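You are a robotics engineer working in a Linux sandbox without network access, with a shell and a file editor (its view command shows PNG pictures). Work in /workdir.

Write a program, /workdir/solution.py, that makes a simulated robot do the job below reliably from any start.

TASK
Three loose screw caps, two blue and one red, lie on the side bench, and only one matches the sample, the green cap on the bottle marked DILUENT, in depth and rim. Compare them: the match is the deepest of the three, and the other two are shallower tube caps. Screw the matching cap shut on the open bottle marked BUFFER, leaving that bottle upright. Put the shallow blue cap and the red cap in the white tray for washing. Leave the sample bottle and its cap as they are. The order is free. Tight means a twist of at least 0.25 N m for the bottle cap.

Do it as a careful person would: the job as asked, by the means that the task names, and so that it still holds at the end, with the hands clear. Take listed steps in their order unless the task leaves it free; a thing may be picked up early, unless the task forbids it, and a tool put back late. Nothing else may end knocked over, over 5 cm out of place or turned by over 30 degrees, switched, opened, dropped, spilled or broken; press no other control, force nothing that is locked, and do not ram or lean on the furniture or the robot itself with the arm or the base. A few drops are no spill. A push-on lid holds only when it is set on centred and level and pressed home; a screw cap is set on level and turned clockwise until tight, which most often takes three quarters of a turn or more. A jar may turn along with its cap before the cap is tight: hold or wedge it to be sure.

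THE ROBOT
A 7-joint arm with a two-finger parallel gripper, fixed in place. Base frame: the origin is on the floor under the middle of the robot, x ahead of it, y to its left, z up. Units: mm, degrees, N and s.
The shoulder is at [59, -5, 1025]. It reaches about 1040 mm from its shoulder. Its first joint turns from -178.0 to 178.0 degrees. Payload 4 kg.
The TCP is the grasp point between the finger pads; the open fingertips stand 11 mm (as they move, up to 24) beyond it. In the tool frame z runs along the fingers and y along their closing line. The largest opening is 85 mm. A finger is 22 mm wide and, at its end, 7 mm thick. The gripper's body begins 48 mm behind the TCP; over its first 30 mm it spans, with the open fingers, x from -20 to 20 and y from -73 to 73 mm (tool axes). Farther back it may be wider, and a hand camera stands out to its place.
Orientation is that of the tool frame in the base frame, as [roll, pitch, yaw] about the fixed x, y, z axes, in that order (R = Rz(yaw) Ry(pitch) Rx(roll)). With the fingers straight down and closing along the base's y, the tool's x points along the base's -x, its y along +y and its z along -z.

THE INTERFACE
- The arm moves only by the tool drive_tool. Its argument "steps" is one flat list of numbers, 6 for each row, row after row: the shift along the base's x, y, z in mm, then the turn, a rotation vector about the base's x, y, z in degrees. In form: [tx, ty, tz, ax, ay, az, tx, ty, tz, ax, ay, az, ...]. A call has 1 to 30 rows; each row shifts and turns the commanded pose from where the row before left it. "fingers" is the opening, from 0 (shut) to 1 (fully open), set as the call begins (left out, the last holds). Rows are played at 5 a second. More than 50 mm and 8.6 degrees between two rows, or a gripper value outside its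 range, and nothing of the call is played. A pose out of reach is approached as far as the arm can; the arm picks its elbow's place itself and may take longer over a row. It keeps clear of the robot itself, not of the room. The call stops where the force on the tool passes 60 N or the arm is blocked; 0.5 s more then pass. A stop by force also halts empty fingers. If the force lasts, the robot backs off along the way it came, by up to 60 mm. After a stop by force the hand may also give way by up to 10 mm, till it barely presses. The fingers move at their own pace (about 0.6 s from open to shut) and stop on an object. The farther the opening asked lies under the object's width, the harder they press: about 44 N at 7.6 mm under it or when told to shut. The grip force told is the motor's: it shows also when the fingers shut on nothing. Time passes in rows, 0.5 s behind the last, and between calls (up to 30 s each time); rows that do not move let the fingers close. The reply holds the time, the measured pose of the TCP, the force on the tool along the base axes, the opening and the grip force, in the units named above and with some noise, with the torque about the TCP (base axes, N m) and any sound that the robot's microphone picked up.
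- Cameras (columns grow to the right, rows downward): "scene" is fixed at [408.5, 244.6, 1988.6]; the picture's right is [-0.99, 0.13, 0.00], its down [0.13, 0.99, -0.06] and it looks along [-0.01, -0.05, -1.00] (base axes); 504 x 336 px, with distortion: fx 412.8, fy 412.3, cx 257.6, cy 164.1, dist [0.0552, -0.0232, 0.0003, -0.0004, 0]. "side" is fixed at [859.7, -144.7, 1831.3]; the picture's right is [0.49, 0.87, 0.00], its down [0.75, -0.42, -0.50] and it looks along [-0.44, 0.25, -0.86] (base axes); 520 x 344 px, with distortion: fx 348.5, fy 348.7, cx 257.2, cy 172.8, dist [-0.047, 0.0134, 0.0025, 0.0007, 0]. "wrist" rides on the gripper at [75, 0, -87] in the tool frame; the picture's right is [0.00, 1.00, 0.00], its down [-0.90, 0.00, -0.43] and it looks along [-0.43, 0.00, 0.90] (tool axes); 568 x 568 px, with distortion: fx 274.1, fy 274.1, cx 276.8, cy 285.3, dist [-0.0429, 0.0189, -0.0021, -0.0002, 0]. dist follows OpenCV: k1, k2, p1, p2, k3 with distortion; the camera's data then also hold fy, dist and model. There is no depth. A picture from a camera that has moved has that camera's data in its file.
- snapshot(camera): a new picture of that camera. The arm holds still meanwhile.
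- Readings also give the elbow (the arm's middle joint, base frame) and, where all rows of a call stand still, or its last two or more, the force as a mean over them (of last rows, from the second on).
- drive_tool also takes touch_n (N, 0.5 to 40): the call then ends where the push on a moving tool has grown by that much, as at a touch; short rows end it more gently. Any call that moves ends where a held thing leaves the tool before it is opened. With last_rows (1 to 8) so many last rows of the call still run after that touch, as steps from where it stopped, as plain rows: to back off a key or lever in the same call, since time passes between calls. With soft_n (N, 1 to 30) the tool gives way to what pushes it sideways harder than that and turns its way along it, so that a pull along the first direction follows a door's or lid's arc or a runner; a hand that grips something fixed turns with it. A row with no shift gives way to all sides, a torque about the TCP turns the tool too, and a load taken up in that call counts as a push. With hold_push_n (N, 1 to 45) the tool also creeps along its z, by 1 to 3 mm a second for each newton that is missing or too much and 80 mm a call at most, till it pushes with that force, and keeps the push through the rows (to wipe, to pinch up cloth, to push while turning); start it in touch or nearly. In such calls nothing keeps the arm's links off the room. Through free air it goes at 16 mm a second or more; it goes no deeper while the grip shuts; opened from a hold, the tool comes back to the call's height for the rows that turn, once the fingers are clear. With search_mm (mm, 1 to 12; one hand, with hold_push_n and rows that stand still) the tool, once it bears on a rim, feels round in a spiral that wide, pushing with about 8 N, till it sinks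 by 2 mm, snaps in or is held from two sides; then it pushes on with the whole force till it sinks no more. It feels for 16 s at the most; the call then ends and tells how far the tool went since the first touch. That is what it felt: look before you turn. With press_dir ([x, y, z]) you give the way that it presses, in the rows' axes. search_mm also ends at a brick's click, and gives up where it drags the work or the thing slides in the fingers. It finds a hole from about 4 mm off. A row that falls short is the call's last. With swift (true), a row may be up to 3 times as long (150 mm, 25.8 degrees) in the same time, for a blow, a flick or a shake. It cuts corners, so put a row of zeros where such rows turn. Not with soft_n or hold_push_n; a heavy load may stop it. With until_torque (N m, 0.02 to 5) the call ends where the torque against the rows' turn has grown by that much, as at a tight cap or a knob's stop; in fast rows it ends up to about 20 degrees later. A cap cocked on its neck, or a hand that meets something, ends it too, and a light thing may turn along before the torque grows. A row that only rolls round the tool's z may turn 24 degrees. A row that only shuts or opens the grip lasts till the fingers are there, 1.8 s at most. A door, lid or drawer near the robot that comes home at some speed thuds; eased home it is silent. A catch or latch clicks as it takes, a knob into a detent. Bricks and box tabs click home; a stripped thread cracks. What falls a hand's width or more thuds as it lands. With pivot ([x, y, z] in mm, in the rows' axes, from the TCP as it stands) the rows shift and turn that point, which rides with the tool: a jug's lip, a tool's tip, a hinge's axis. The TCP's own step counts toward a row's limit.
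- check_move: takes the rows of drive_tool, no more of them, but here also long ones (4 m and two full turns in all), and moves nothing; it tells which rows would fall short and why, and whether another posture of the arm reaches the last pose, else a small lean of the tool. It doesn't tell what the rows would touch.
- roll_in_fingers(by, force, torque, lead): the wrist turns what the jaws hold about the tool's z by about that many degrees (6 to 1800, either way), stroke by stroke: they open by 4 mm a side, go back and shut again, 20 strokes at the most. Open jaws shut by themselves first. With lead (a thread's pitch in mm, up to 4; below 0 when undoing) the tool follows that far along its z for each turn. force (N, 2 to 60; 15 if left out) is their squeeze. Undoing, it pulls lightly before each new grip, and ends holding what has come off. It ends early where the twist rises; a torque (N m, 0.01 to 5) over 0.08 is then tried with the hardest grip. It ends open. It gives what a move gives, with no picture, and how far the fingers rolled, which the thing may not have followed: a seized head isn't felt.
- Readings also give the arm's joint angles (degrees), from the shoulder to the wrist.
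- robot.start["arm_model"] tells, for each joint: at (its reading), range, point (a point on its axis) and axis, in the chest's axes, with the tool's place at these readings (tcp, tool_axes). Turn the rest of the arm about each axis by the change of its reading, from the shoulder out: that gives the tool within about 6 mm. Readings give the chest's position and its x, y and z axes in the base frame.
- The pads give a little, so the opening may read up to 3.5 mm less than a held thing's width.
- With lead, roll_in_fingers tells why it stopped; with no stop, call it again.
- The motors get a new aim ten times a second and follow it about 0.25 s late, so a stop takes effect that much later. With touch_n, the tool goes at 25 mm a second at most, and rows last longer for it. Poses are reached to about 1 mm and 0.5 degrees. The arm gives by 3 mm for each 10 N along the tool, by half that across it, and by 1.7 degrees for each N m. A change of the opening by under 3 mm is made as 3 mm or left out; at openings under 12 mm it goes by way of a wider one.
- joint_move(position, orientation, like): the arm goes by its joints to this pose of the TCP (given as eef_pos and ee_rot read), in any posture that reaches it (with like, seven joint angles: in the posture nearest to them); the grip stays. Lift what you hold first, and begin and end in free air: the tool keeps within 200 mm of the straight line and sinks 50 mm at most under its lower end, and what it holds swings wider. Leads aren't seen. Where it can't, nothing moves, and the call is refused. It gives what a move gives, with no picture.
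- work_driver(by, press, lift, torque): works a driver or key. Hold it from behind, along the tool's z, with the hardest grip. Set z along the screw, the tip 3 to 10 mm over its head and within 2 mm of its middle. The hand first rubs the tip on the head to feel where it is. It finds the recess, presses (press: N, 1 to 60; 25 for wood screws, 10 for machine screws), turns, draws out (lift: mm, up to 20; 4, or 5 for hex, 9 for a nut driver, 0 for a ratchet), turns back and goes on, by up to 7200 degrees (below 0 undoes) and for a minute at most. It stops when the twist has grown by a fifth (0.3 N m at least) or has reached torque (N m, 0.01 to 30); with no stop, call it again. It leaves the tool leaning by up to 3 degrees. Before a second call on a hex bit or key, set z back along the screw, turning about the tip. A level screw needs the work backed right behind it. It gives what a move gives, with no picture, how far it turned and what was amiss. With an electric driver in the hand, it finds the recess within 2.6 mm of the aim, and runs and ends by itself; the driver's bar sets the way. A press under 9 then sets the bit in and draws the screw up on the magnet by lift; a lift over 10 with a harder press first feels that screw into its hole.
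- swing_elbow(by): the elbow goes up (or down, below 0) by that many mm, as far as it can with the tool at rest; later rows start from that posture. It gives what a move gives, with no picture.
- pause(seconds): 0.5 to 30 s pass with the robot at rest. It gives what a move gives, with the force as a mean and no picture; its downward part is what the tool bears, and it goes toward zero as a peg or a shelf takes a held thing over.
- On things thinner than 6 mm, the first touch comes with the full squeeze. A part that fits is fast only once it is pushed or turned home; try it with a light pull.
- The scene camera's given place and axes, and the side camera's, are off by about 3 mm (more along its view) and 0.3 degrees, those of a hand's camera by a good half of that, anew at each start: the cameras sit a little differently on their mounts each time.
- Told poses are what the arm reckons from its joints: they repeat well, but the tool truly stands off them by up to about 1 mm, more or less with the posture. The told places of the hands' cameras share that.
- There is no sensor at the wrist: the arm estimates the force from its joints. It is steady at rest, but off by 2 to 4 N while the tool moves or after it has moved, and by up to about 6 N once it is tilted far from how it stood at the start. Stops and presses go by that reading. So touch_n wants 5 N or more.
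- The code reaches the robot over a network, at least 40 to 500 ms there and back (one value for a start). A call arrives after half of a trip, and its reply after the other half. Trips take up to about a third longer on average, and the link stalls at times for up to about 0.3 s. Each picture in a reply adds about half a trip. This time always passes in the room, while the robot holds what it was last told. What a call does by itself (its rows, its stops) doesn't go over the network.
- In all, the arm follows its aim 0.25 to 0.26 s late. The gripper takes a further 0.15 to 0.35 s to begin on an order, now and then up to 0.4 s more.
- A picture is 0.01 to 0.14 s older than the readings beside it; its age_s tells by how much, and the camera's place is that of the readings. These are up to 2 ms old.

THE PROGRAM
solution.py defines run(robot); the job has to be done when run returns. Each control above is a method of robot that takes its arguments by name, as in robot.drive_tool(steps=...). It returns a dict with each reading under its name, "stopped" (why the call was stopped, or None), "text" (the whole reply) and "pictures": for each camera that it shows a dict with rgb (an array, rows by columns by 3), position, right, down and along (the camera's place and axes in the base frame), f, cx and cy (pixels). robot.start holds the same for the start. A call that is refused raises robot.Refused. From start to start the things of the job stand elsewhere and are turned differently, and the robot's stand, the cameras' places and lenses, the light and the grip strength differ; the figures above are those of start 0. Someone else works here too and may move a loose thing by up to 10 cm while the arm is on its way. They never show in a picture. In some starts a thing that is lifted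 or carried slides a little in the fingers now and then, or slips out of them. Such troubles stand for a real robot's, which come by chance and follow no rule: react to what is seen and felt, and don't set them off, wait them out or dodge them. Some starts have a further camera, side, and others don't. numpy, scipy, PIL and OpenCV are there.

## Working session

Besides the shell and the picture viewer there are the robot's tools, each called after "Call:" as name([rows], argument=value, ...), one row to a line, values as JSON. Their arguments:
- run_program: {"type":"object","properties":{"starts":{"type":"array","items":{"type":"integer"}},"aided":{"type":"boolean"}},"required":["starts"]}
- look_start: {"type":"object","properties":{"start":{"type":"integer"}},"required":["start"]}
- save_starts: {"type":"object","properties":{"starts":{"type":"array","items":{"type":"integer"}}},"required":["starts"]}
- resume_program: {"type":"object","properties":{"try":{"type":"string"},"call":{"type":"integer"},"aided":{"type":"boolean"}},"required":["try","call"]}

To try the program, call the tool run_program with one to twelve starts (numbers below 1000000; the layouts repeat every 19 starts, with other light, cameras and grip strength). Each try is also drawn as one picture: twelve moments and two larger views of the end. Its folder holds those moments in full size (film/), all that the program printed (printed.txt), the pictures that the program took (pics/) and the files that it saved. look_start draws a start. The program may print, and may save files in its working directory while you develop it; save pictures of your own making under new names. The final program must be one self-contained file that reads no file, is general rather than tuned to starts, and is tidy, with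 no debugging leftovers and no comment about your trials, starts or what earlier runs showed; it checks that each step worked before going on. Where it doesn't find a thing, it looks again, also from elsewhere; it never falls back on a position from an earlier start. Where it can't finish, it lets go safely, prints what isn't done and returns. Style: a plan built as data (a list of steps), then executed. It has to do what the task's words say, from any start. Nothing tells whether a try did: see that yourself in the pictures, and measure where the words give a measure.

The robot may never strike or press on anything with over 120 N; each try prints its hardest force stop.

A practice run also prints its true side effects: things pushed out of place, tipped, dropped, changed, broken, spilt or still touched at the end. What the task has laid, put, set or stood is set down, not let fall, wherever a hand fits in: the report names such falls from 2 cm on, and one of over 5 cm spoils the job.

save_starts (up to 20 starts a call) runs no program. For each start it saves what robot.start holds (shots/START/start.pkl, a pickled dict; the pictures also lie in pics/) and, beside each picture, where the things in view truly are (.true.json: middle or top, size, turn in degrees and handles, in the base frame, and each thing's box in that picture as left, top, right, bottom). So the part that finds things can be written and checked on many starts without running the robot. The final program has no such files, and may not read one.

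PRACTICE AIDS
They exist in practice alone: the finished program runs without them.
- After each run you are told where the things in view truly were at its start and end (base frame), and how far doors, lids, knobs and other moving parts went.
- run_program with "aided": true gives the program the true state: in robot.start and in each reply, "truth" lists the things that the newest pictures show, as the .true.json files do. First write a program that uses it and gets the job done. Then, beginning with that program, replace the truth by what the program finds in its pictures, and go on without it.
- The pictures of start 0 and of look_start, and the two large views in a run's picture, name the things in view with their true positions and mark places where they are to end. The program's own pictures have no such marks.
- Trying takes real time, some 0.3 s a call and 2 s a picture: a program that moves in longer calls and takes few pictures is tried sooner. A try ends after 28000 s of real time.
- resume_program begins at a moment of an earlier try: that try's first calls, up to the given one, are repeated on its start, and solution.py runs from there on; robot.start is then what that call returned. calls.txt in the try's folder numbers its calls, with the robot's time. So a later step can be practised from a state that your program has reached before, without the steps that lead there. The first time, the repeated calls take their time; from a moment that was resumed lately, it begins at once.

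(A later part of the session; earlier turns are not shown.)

Call:
run_program(starts=[2,4,5,6,7,9,11,14], aided=true)

```text
start 2: the program ran to its end; ended at 187 s after 122 calls; force stops 0; side effects: none; picture: runs/016_start2/film.png
truly, at the start (base frame, mm): buffer bottle middle [407.0, 141.0, 966.0], turned -108.0 degrees; tall tube cap middle [594.0, -28.0, 906.0], turned -135.0 degrees; reagent reservoir middle [319.0, 326.0, 921.0], turned 132.0 degrees; tall tube cap middle [594.0, 85.0, 906.0], turned -135.0 degrees; diluent bottle middle [681.0, -59.0, 966.0], turned -101.0 degrees; stirrer plate heat dial middle [550.0, 218.0, 950.0], turned to 270.0 degrees (shut 270.0, open 0.0); tall tube middle [428.0, 407.0, 959.0], turned -135.0 degrees; bottle cap middle [481.0, 113.0, 908.0], turned -135.0 degrees; stirrer plate stir dial middle [614.0, 155.0, 950.0], turned to 0.0 degrees (shut 0.0, open 180.0); tall tube stand middle [389.0, 446.0, 925.0], turned -135.0 degrees; tall tube middle [350.0, 484.0, 959.0], turned -135.0 degrees; stirrer plate middle [682.0, 286.0, 950.0], turned -45.0 degrees; conical flask middle [537.0, 509.0, 972.0], turned -45.0 degrees; sponge middle [155.0, 438.0, 916.0]; bottle cap middle [681.0, -59.0, 1028.0], turned -101.0 degrees; bench cleaner bottle middle [233.0, 615.0, 1012.0], turned -65.0 degrees
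truly, at the end (base frame, mm): buffer bottle middle [412.0, 145.0, 966.0], turned -175.0 degrees; tall tube cap middle [336.0, 307.0, 910.0], turned -22.0 degrees; reagent reservoir middle [319.0, 326.0, 921.0], turned 132.0 degrees; tall tube cap middle [304.0, 345.0, 910.0], turned 98.0 degrees; diluent bottle middle [681.0, -59.0, 966.0], turned -101.0 degrees; bottle cap middle [412.0, 145.0, 1029.0], turned 65.0 degrees; stirrer plate heat dial middle [550.0, 218.0, 950.0], turned to 270.0 degrees (shut 270.0, open 0.0); stirrer plate stir dial middle [614.0, 155.0, 950.0], turned to 0.0 degrees (shut 0.0, open 180.0); tall tube middle [428.0, 407.0, 959.0], turned -135.0 degrees; bottle cap middle [681.0, -59.0, 1028.0], turned -101.0 degrees; stirrer plate middle [682.0, 286.0, 950.0], turned -45.0 degrees; tall tube stand middle [389.0, 446.0, 925.0], turned -135.0 degrees; tall tube middle [350.0, 484.0, 959.0], turned -135.0 degrees; conical flask middle [537.0, 509.0, 972.0], turned -45.0 degrees; sponge middle [155.0, 438.0, 916.0]
truly, parts that move: stirrer plate heat dial turns from 270 (shut) to 0 (open) degrees: 270 at the start, 270 to 270 on the way, 270 at the end; stirrer plate stir dial turns from 0 (shut) to 180 (open) degrees: 0 at the start, 0 to 0 on the way, 0 at the end; lab balance tare button slides from 0 (shut) to 2 (open) mm: -0 at the start, -0 to -0 on the way, -0 at the end

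start 4: the program ran to its end; ended at 169 s after 125 calls; force stops 0; side effects: none; picture: runs/016_start4/film.png
truly, at the start (base frame, mm): buffer bottle middle [555.0, 449.0, 966.0], turned 104.0 degrees; tall tube cap middle [629.0, 78.0, 906.0], turned -135.0 degrees; reagent reservoir middle [289.0, 363.0, 921.0], turned -113.0 degrees; tall tube cap middle [629.0, 191.0, 906.0], turned -135.0 degrees; diluent bottle middle [958.0, 253.0, 966.0], turned 154.0 degrees; bottle cap middle [516.0, 219.0, 908.0], turned -135.0 degrees; stirrer plate stir dial middle [649.0, 261.0, 950.0], turned to 0.0 degrees (shut 0.0, open 180.0); stirrer plate heat dial middle [586.0, 324.0, 950.0], turned to 270.0 degrees (shut 270.0, open 0.0)
truly, at the end (base frame, mm): buffer bottle middle [555.0, 449.0, 966.0], turned 104.0 degrees; tall tube cap middle [492.0, 209.0, 906.0], turned -172.0 degrees; reagent reservoir middle [289.0, 363.0, 921.0], turned -113.0 degrees; tall tube cap middle [364.0, 305.0, 906.0], turned -27.0 degrees; diluent bottle middle [958.0, 253.0, 966.0], turned 154.0 degrees; stirrer plate heat dial middle [586.0, 324.0, 950.0], turned to 270.0 degrees (shut 270.0, open 0.0); bottle cap middle [525.0, 246.0, 908.0], turned 85.0 degrees; stirrer plate stir dial middle [649.0, 261.0, 950.0], turned to 0.0 degrees (shut 0.0, open 180.0); stirrer plate middle [717.0, 392.0, 950.0], turned -45.0 degrees; tall tube middle [463.0, 513.0, 959.0], turned -135.0 degrees; tall tube stand middle [424.0, 552.0, 925.0], turned -135.0 degrees; tall tube middle [385.0, 591.0, 959.0], turned -135.0 degrees; conical flask middle [573.0, 615.0, 972.0], turned -45.0 degrees; bottle cap middle [958.0, 253.0, 1028.0], turned 154.0 degrees
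truly, parts that move: stirrer plate stir dial turns from 0 (shut) to 180 (open) degrees: 0 at the start, 0 to 0 on the way, 0 at the end; stirrer plate heat dial turns from 270 (shut) to 0 (open) degrees: 270 at the start, 270 to 270 on the way, 270 at the end; lab balance tare button slides from 0 (shut) to 2 (open) mm: -0 at the start, -0 to -0 on the way, -0 at the end

start 5: the program ran to its end; ended at 191 s after 125 calls; force stops 0; side effects: none; picture: runs/016_start5/film.png
truly, at the start (base frame, mm): buffer bottle middle [558.0, 301.0, 966.0], turned 18.0 degrees; tall tube cap middle [700.0, 78.0, 906.0], turned -135.0 degrees; reagent reservoir middle [437.0, 414.0, 921.0], turned -170.0 degrees; tall tube cap middle [700.0, 191.0, 906.0], turned -135.0 degrees; diluent bottle middle [858.0, 86.0, 966.0], turned -104.0 degrees; bottle cap middle [587.0, 219.0, 908.0], turned -135.0 degrees; stirrer plate heat dial middle [656.0, 324.0, 950.0], turned to 270.0 degrees (shut 270.0, open 0.0); tall tube middle [534.0, 513.0, 959.0], turned -135.0 degrees; stirrer plate stir dial middle [720.0, 261.0, 950.0], turned to 0.0 degrees (shut 0.0, open 180.0); tall tube stand middle [495.0, 552.0, 925.0], turned -135.0 degrees; tall tube middle [456.0, 591.0, 959.0], turned -135.0 degrees; sponge middle [262.0, 545.0, 916.0]
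truly, at the end (base frame, mm): buffer bottle middle [563.0, 302.0, 966.0], turned -50.0 degrees; tall tube cap middle [460.0, 419.0, 910.0], turned -136.0 degrees; reagent reservoir middle [437.0, 415.0, 921.0], turned -170.0 degrees; tall tube cap middle [414.0, 410.0, 910.0], turned -44.0 degrees; diluent bottle middle [858.0, 86.0, 966.0], turned -104.0 degrees; bottle cap middle [563.0, 302.0, 1029.0], turned -167.0 degrees; stirrer plate heat dial middle [656.0, 324.0, 950.0], turned to 270.0 degrees (shut 270.0, open 0.0); stirrer plate stir dial middle [720.0, 261.0, 950.0], turned to 0.0 degrees (shut 0.0, open 180.0); tall tube middle [534.0, 513.0, 959.0], turned -135.0 degrees; stirrer plate middle [788.0, 392.0, 950.0], turned -45.0 degrees; tall tube stand middle [495.0, 552.0, 925.0], turned -135.0 degrees; tall tube middle [456.0, 591.0, 959.0], turned -135.0 degrees; conical flask middle [643.0, 615.0, 972.0], turned -45.0 degrees; bottle cap middle [858.0, 86.0, 1028.0], turned -104.0 degrees; sponge middle [262.0, 545.0, 916.0]
truly, parts that move: stirrer plate heat dial turns from 270 (shut) to 0 (open) degrees: 270 at the start, 270 to 270 on the way, 270 at the end; stirrer plate stir dial turns from 0 (shut) to 180 (open) degrees: 0 at the start, 0 to 0 on the way, 0 at the end; lab balance tare button slides from 0 (shut) to 2 (open) mm: -0 at the start, -0 to -0 on the way, -0 at the end

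start 6: the program ran to its end; ended at 217 s after 125 calls; force stops 0; side effects: none; picture: runs/016_start6/film.png
truly, at the start (base frame, mm): buffer bottle middle [591.0, 508.0, 966.0], turned -147.0 degrees; tall tube cap middle [665.0, 113.0, 906.0], turned -135.0 degrees; reagent reservoir middle [347.0, 527.0, 921.0], turned -150.0 degrees; tall tube cap middle [665.0, 226.0, 906.0], turned -135.0 degrees; diluent bottle middle [963.0, 246.0, 966.0], turned 16.0 degrees; bottle cap middle [551.0, 255.0, 908.0], turned -135.0 degrees; stirrer plate heat dial middle [621.0, 360.0, 950.0], turned to 270.0 degrees (shut 270.0, open 0.0); stirrer plate stir dial middle [685.0, 296.0, 950.0], turned to 0.0 degrees (shut 0.0, open 180.0)
truly, at the end (base frame, mm): buffer bottle middle [591.0, 508.0, 966.0], turned -147.0 degrees; tall tube cap middle [368.0, 539.0, 910.0], turned -116.0 degrees; reagent reservoir middle [347.0, 527.0, 921.0], turned -150.0 degrees; tall tube cap middle [327.0, 515.0, 910.0], turned -8.0 degrees; diluent bottle middle [963.0, 246.0, 966.0], turned 16.0 degrees; stirrer plate heat dial middle [621.0, 360.0, 950.0], turned to 270.0 degrees (shut 270.0, open 0.0); bottle cap middle [570.0, 385.0, 908.0], turned 52.0 degrees; stirrer plate stir dial middle [685.0, 296.0, 950.0], turned to 0.0 degrees (shut 0.0, open 180.0); tall tube middle [498.0, 548.0, 959.0], turned -135.0 degrees; stirrer plate middle [753.0, 428.0, 950.0], turned -45.0 degrees; tall tube stand middle [460.0, 587.0, 925.0], turned -135.0 degrees; conical flask middle [608.0, 651.0, 972.0], turned -45.0 degrees; tall tube middle [421.0, 626.0, 959.0], turned -135.0 degrees; measuring cylinder middle [551.0, 792.0, 1025.0], turned -45.0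 degrees; stirrer plate cord middle [940.0, 491.0, 922.0]; bottle cap middle [963.0, 246.0, 1028.0], turned 16.0 degrees
truly, parts that move: stirrer plate heat dial turns from 270 (shut) to 0 (open) degrees: 270 at the start, 270 to 270 on the way, 270 at the end; stirrer plate stir dial turns from 0 (shut) to 180 (open) degrees: 0 at the start, 0 to 0 on the way, 0 at the end; lab balance tare button slides from 0 (shut) to 2 (open) mm: -0 at the start, -0 to -0 on the way, -0 at the end; bench cleaner bottle trigger turns from 0 (shut) to 20 (open) degrees: -0 at the start, -0 to -0 on the way, -0 at the end

start 7: the program ran to its end; ended at 201 s after 125 calls; force stops 0; side effects: none; picture: runs/016_start7/film.png
truly, at the start (base frame, mm): buffer bottle middle [517.0, 431.0, 966.0], turned 125.0 degrees; tall tube cap middle [559.0, 7.0, 906.0], turned -135.0 degrees; reagent reservoir middle [204.0, 277.0, 921.0], turned -60.0 degrees; tall tube cap middle [559.0, 120.0, 906.0], turned -135.0 degrees; diluent bottle middle [862.0, 186.0, 966.0], turned -153.0 degrees; bottle cap middle [445.0, 149.0, 908.0], turned -135.0 degrees; stirrer plate heat dial middle [515.0, 254.0, 950.0], turned to 270.0 degrees (shut 270.0, open 0.0); stirrer plate stir dial middle [579.0, 190.0, 950.0], turned to 0.0 degrees (shut 0.0, open 180.0); tall tube middle [392.0, 442.0, 959.0], turned -135.0 degrees; stirrer plate middle [647.0, 322.0, 950.0], turned -45.0 degrees
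truly, at the end (base frame, mm): buffer bottle middle [517.0, 431.0, 966.0], turned 125.0 degrees; tall tube cap middle [197.0, 300.0, 910.0], turned -15.0 degrees; reagent reservoir middle [204.0, 277.0, 921.0], turned -60.0 degrees; tall tube cap middle [216.0, 257.0, 910.0], turned 92.0 degrees; diluent bottle middle [862.0, 186.0, 966.0], turned -153.0 degrees; stirrer plate heat dial middle [515.0, 254.0, 950.0], turned to 270.0 degrees (shut 270.0, open 0.0); stirrer plate stir dial middle [579.0, 190.0, 950.0], turned to 0.0 degrees (shut 0.0, open 180.0); bottle cap middle [484.0, 252.0, 908.0], turned 96.0 degrees; stirrer plate middle [647.0, 322.0, 950.0], turned -45.0 degrees; tall tube middle [392.0, 442.0, 959.0], turned -135.0 degrees; tall tube stand middle [353.0, 481.0, 925.0], turned -135.0 degrees; conical flask middle [502.0, 545.0, 972.0], turned -45.0 degrees; tall tube middle [315.0, 520.0, 959.0], turned -135.0 degrees; bottle cap middle [862.0, 186.0, 1028.0], turned -153.0 degrees; stirrer plate plug middle [890.0, 367.0, 1030.0], turned -45.0 degrees; stirrer plate cord middle [834.0, 384.0, 922.0]
truly, parts that move: stirrer plate heat dial turns from 270 (shut) to 0 (open) degrees: 270 at the start, 270 to 270 on the way, 270 at the end; stirrer plate stir dial turns from 0 (shut) to 180 (open) degrees: 0 at the start, 0 to 0 on the way, 0 at the end; lab balance tare button slides from 0 (shut) to 2 (open) mm: -0 at the start, -0 to -0 on the way, -0 at the end

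start 9: the program ran to its end; ended at 219 s after 122 calls; force stops 0; side effects: none; picture: runs/016_start9/film.png
truly, at the start (base frame, mm): buffer bottle middle [442.0, 292.0, 966.0], turned 4.0 degrees; tall tube cap middle [559.0, -64.0, 906.0], turned -135.0 degrees; reagent reservoir middle [283.0, 249.0, 921.0], turned 32.0 degrees; tall tube cap middle [559.0, 50.0, 906.0], turned -135.0 degrees; diluent bottle middle [707.0, 31.0, 966.0], turned -125.0 degrees; stirrer plate heat dial middle [515.0, 183.0, 950.0], turned to 270.0 degrees (shut 270.0, open 0.0); tall tube middle [392.0, 371.0, 959.0], turned -135.0 degrees; bottle cap middle [445.0, 78.0, 908.0], turned -135.0 degrees; stirrer plate stir dial middle [579.0, 119.0, 950.0], turned to 0.0 degrees (shut 0.0, open 180.0); tall tube stand middle [353.0, 410.0, 925.0], turned -135.0 degrees; tall tube middle [315.0, 449.0, 959.0], turned -135.0 degrees; stirrer plate middle [647.0, 251.0, 950.0], turned -45.0 degrees; bottle cap middle [707.0, 31.0, 1028.0], turned -125.0 degrees; conical flask middle [502.0, 474.0, 972.0], turned -45.0 degrees
truly, at the end (base frame, mm): buffer bottle middle [443.0, 290.0, 966.0], turned -71.0 degrees; tall tube cap middle [262.0, 236.0, 910.0], turned -95.0 degrees; reagent reservoir middle [283.0, 249.0, 921.0], turned 32.0 degrees; tall tube cap middle [304.0, 264.0, 910.0], turned 2.0 degrees; diluent bottle middle [707.0, 31.0, 966.0], turned -125.0 degrees; bottle cap middle [443.0, 290.0, 1029.0], turned 74.0 degrees; tall tube middle [392.0, 371.0, 959.0], turned -135.0 degrees; stirrer plate heat dial middle [515.0, 183.0, 950.0], turned to 270.0 degrees (shut 270.0, open 0.0); tall tube stand middle [353.0, 410.0, 925.0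], turned -135.0 degrees; conical flask middle [502.0, 474.0, 972.0], turned -45.0 degrees; tall tube middle [315.0, 449.0, 959.0], turned -135.0 degrees; stirrer plate middle [647.0, 251.0, 950.0], turned -45.0 degrees; stirrer plate stir dial middle [579.0, 119.0, 950.0], turned to 0.0 degrees (shut 0.0, open 180.0); measuring cylinder middle [445.0, 615.0, 1025.0], turned -45.0 degrees; bottle cap middle [707.0, 31.0, 1028.0], turned -125.0 degrees; bench cleaner bottle middle [198.0, 580.0, 1012.0], turned -65.0 degrees
truly, parts that move: stirrer plate heat dial turns from 270 (shut) to 0 (open) degrees: 270 at the start, 270 to 270 on the way, 270 at the end; stirrer plate stir dial turns from 0 (shut) to 180 (open) degrees: 0 at the start, 0 to 0 on the way, 0 at the end; lab balance tare button slides from 0 (shut) to 2 (open) mm: -0 at the start, -0 to -0 on the way, -0 at the end

start 11: the program ran to its end; ended at 184 s after 122 calls; force stops 0; side effects: none; picture: runs/016_start11/film.png
truly, at the start (base frame, mm): buffer bottle middle [305.0, 296.0, 966.0], turned -56.0 degrees; tall tube cap middle [629.0, 78.0, 906.0], turned -135.0 degrees; reagent reservoir middle [421.0, 351.0, 921.0], turned -31.0 degrees; tall tube cap middle [629.0, 191.0, 906.0], turned -135.0 degrees; diluent bottle middle [876.0, 309.0, 966.0], turned 134.0 degrees; sponge middle [191.0, 544.0, 916.0]; tall tube middle [463.0, 513.0, 959.0], turned -135.0 degrees; tall tube middle [385.0, 590.0, 959.0], turned -135.0 degrees; tall tube stand middle [424.0, 552.0, 925.0], turned -135.0 degrees; bottle cap middle [516.0, 219.0, 908.0], turned -135.0 degrees; stirrer plate heat dial middle [586.0, 324.0, 950.0], turned to 270.0 degrees (shut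 270.0, open 0.0)
truly, at the end (base frame, mm): buffer bottle middle [306.0, 302.0, 966.0], turned -124.0 degrees; tall tube cap middle [401.0, 363.0, 910.0], turned -174.0 degrees; reagent reservoir middle [421.0, 352.0, 921.0], turned -31.0 degrees; tall tube cap middle [442.0, 339.0, 910.0], turned -65.0 degrees; diluent bottle middle [876.0, 309.0, 966.0], turned 134.0 degrees; bottle cap middle [306.0, 302.0, 1029.0], turned 90.0 degrees; tall tube middle [463.0, 513.0, 959.0], turned -135.0 degrees; stirrer plate heat dial middle [586.0, 324.0, 950.0], turned to 270.0 degrees (shut 270.0, open 0.0); sponge middle [191.0, 544.0, 916.0]; tall tube stand middle [424.0, 552.0, 925.0], turned -135.0 degrees; tall tube middle [385.0, 590.0, 959.0], turned -135.0 degrees; stirrer plate stir dial middle [649.0, 261.0, 950.0], turned to 0.0 degrees (shut 0.0, open 180.0); bench cleaner bottle middle [269.0, 721.0, 1012.0], turned -65.0 degrees; conical flask middle [573.0, 615.0, 972.0], turned -45.0 degrees
truly, parts that move: stirrer plate heat dial turns from 270 (shut) to 0 (open) degrees: 270 at the start, 270 to 270 on the way, 270 at the end; stirrer plate stir dial turns from 0 (shut) to 180 (open) degrees: 0 at the start, 0 to 0 on the way, 0 at the end; lab balance tare button slides from 0 (shut) to 2 (open) mm: -0 at the start, -0 to -0 on the way, -0 at the end; bench cleaner bottle trigger turns from 0 (shut) to 20 (open) degrees: -0 at the start, -0 to -0 on the way, -0 at the end

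start 14: the program ran to its end; ended at 130 s after 95 calls; force stops 0; side effects: none; picture: runs/016_start14/film.png
truly, at the start (base frame, mm): buffer bottle middle [308.0, 177.0, 966.0], turned -120.0 degrees; tall tube cap middle [523.0, 42.0, 906.0], turned -135.0 degrees; reagent reservoir middle [261.0, 332.0, 921.0], turned 76.0 degrees; tall tube cap middle [523.0, 156.0, 906.0], turned -135.0 degrees; diluent bottle middle [826.0, 233.0, 966.0], turned 179.0 degrees; tall tube middle [357.0, 477.0, 959.0], turned -135.0 degrees; sponge middle [85.0, 509.0, 916.0]; tall tube middle [279.0, 555.0, 959.0], turned -135.0 degrees; tall tube stand middle [318.0, 516.0, 925.0], turned -135.0 degrees; stirrer plate heat dial middle [480.0, 289.0, 950.0], turned to 270.0 degrees (shut 270.0, open 0.0); bottle cap middle [410.0, 184.0, 908.0], turned -135.0 degrees; bench cleaner bottle trigger middle [150.0, 714.0, 1080.0], turned to -0.0 degrees (shut 0.0, open 20.0); bench cleaner bottle middle [163.0, 686.0, 1012.0], turned -65.0 degrees; conical flask middle [467.0, 580.0, 972.0], turned -45.0 degrees; stirrer plate stir dial middle [543.0, 225.0, 950.0], turned to 0.0 degrees (shut 0.0, open 180.0)
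truly, at the end (base frame, mm): buffer bottle middle [308.0, 177.0, 966.0], turned -120.0 degrees; tall tube cap middle [256.0, 310.0, 910.0], turned -64.0 degrees; reagent reservoir middle [261.0, 332.0, 921.0], turned 76.0 degrees; tall tube cap middle [267.0, 356.0, 910.0], turned 43.0 degrees; diluent bottle middle [826.0, 233.0, 966.0], turned 179.0 degrees; bottle cap middle [308.0, 177.0, 1031.0], turned 93.0 degrees; stirrer plate heat dial middle [480.0, 289.0, 950.0], turned to 270.0 degrees (shut 270.0, open 0.0); stirrer plate stir dial middle [543.0, 225.0, 950.0], turned to 0.0 degrees (shut 0.0, open 180.0); tall tube middle [357.0, 477.0, 959.0], turned -135.0 degrees; tall tube stand middle [318.0, 516.0, 925.0], turned -135.0 degrees; stirrer plate middle [611.0, 357.0, 950.0], turned -45.0 degrees; tall tube middle [279.0, 555.0, 959.0], turned -135.0 degrees; sponge middle [85.0, 509.0, 916.0]
truly, parts that move: stirrer plate heat dial turns from 270 (shut) to 0 (open) degrees: 270 at the start, 270 to 270 on the way, 270 at the end; bench cleaner bottle trigger turns from 0 (shut) to 20 (open) degrees: -0 at the start, -0 to -0 on the way, -0 at the end; stirrer plate stir dial turns from 0 (shut) to 180 (open) degrees: 0 at the start, 0 to 0 on the way, 0 at the end; lab balance tare button slides from 0 (shut) to 2 (open) mm: -0 at the start, -0 to -0 on the way, -0 at the end
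```

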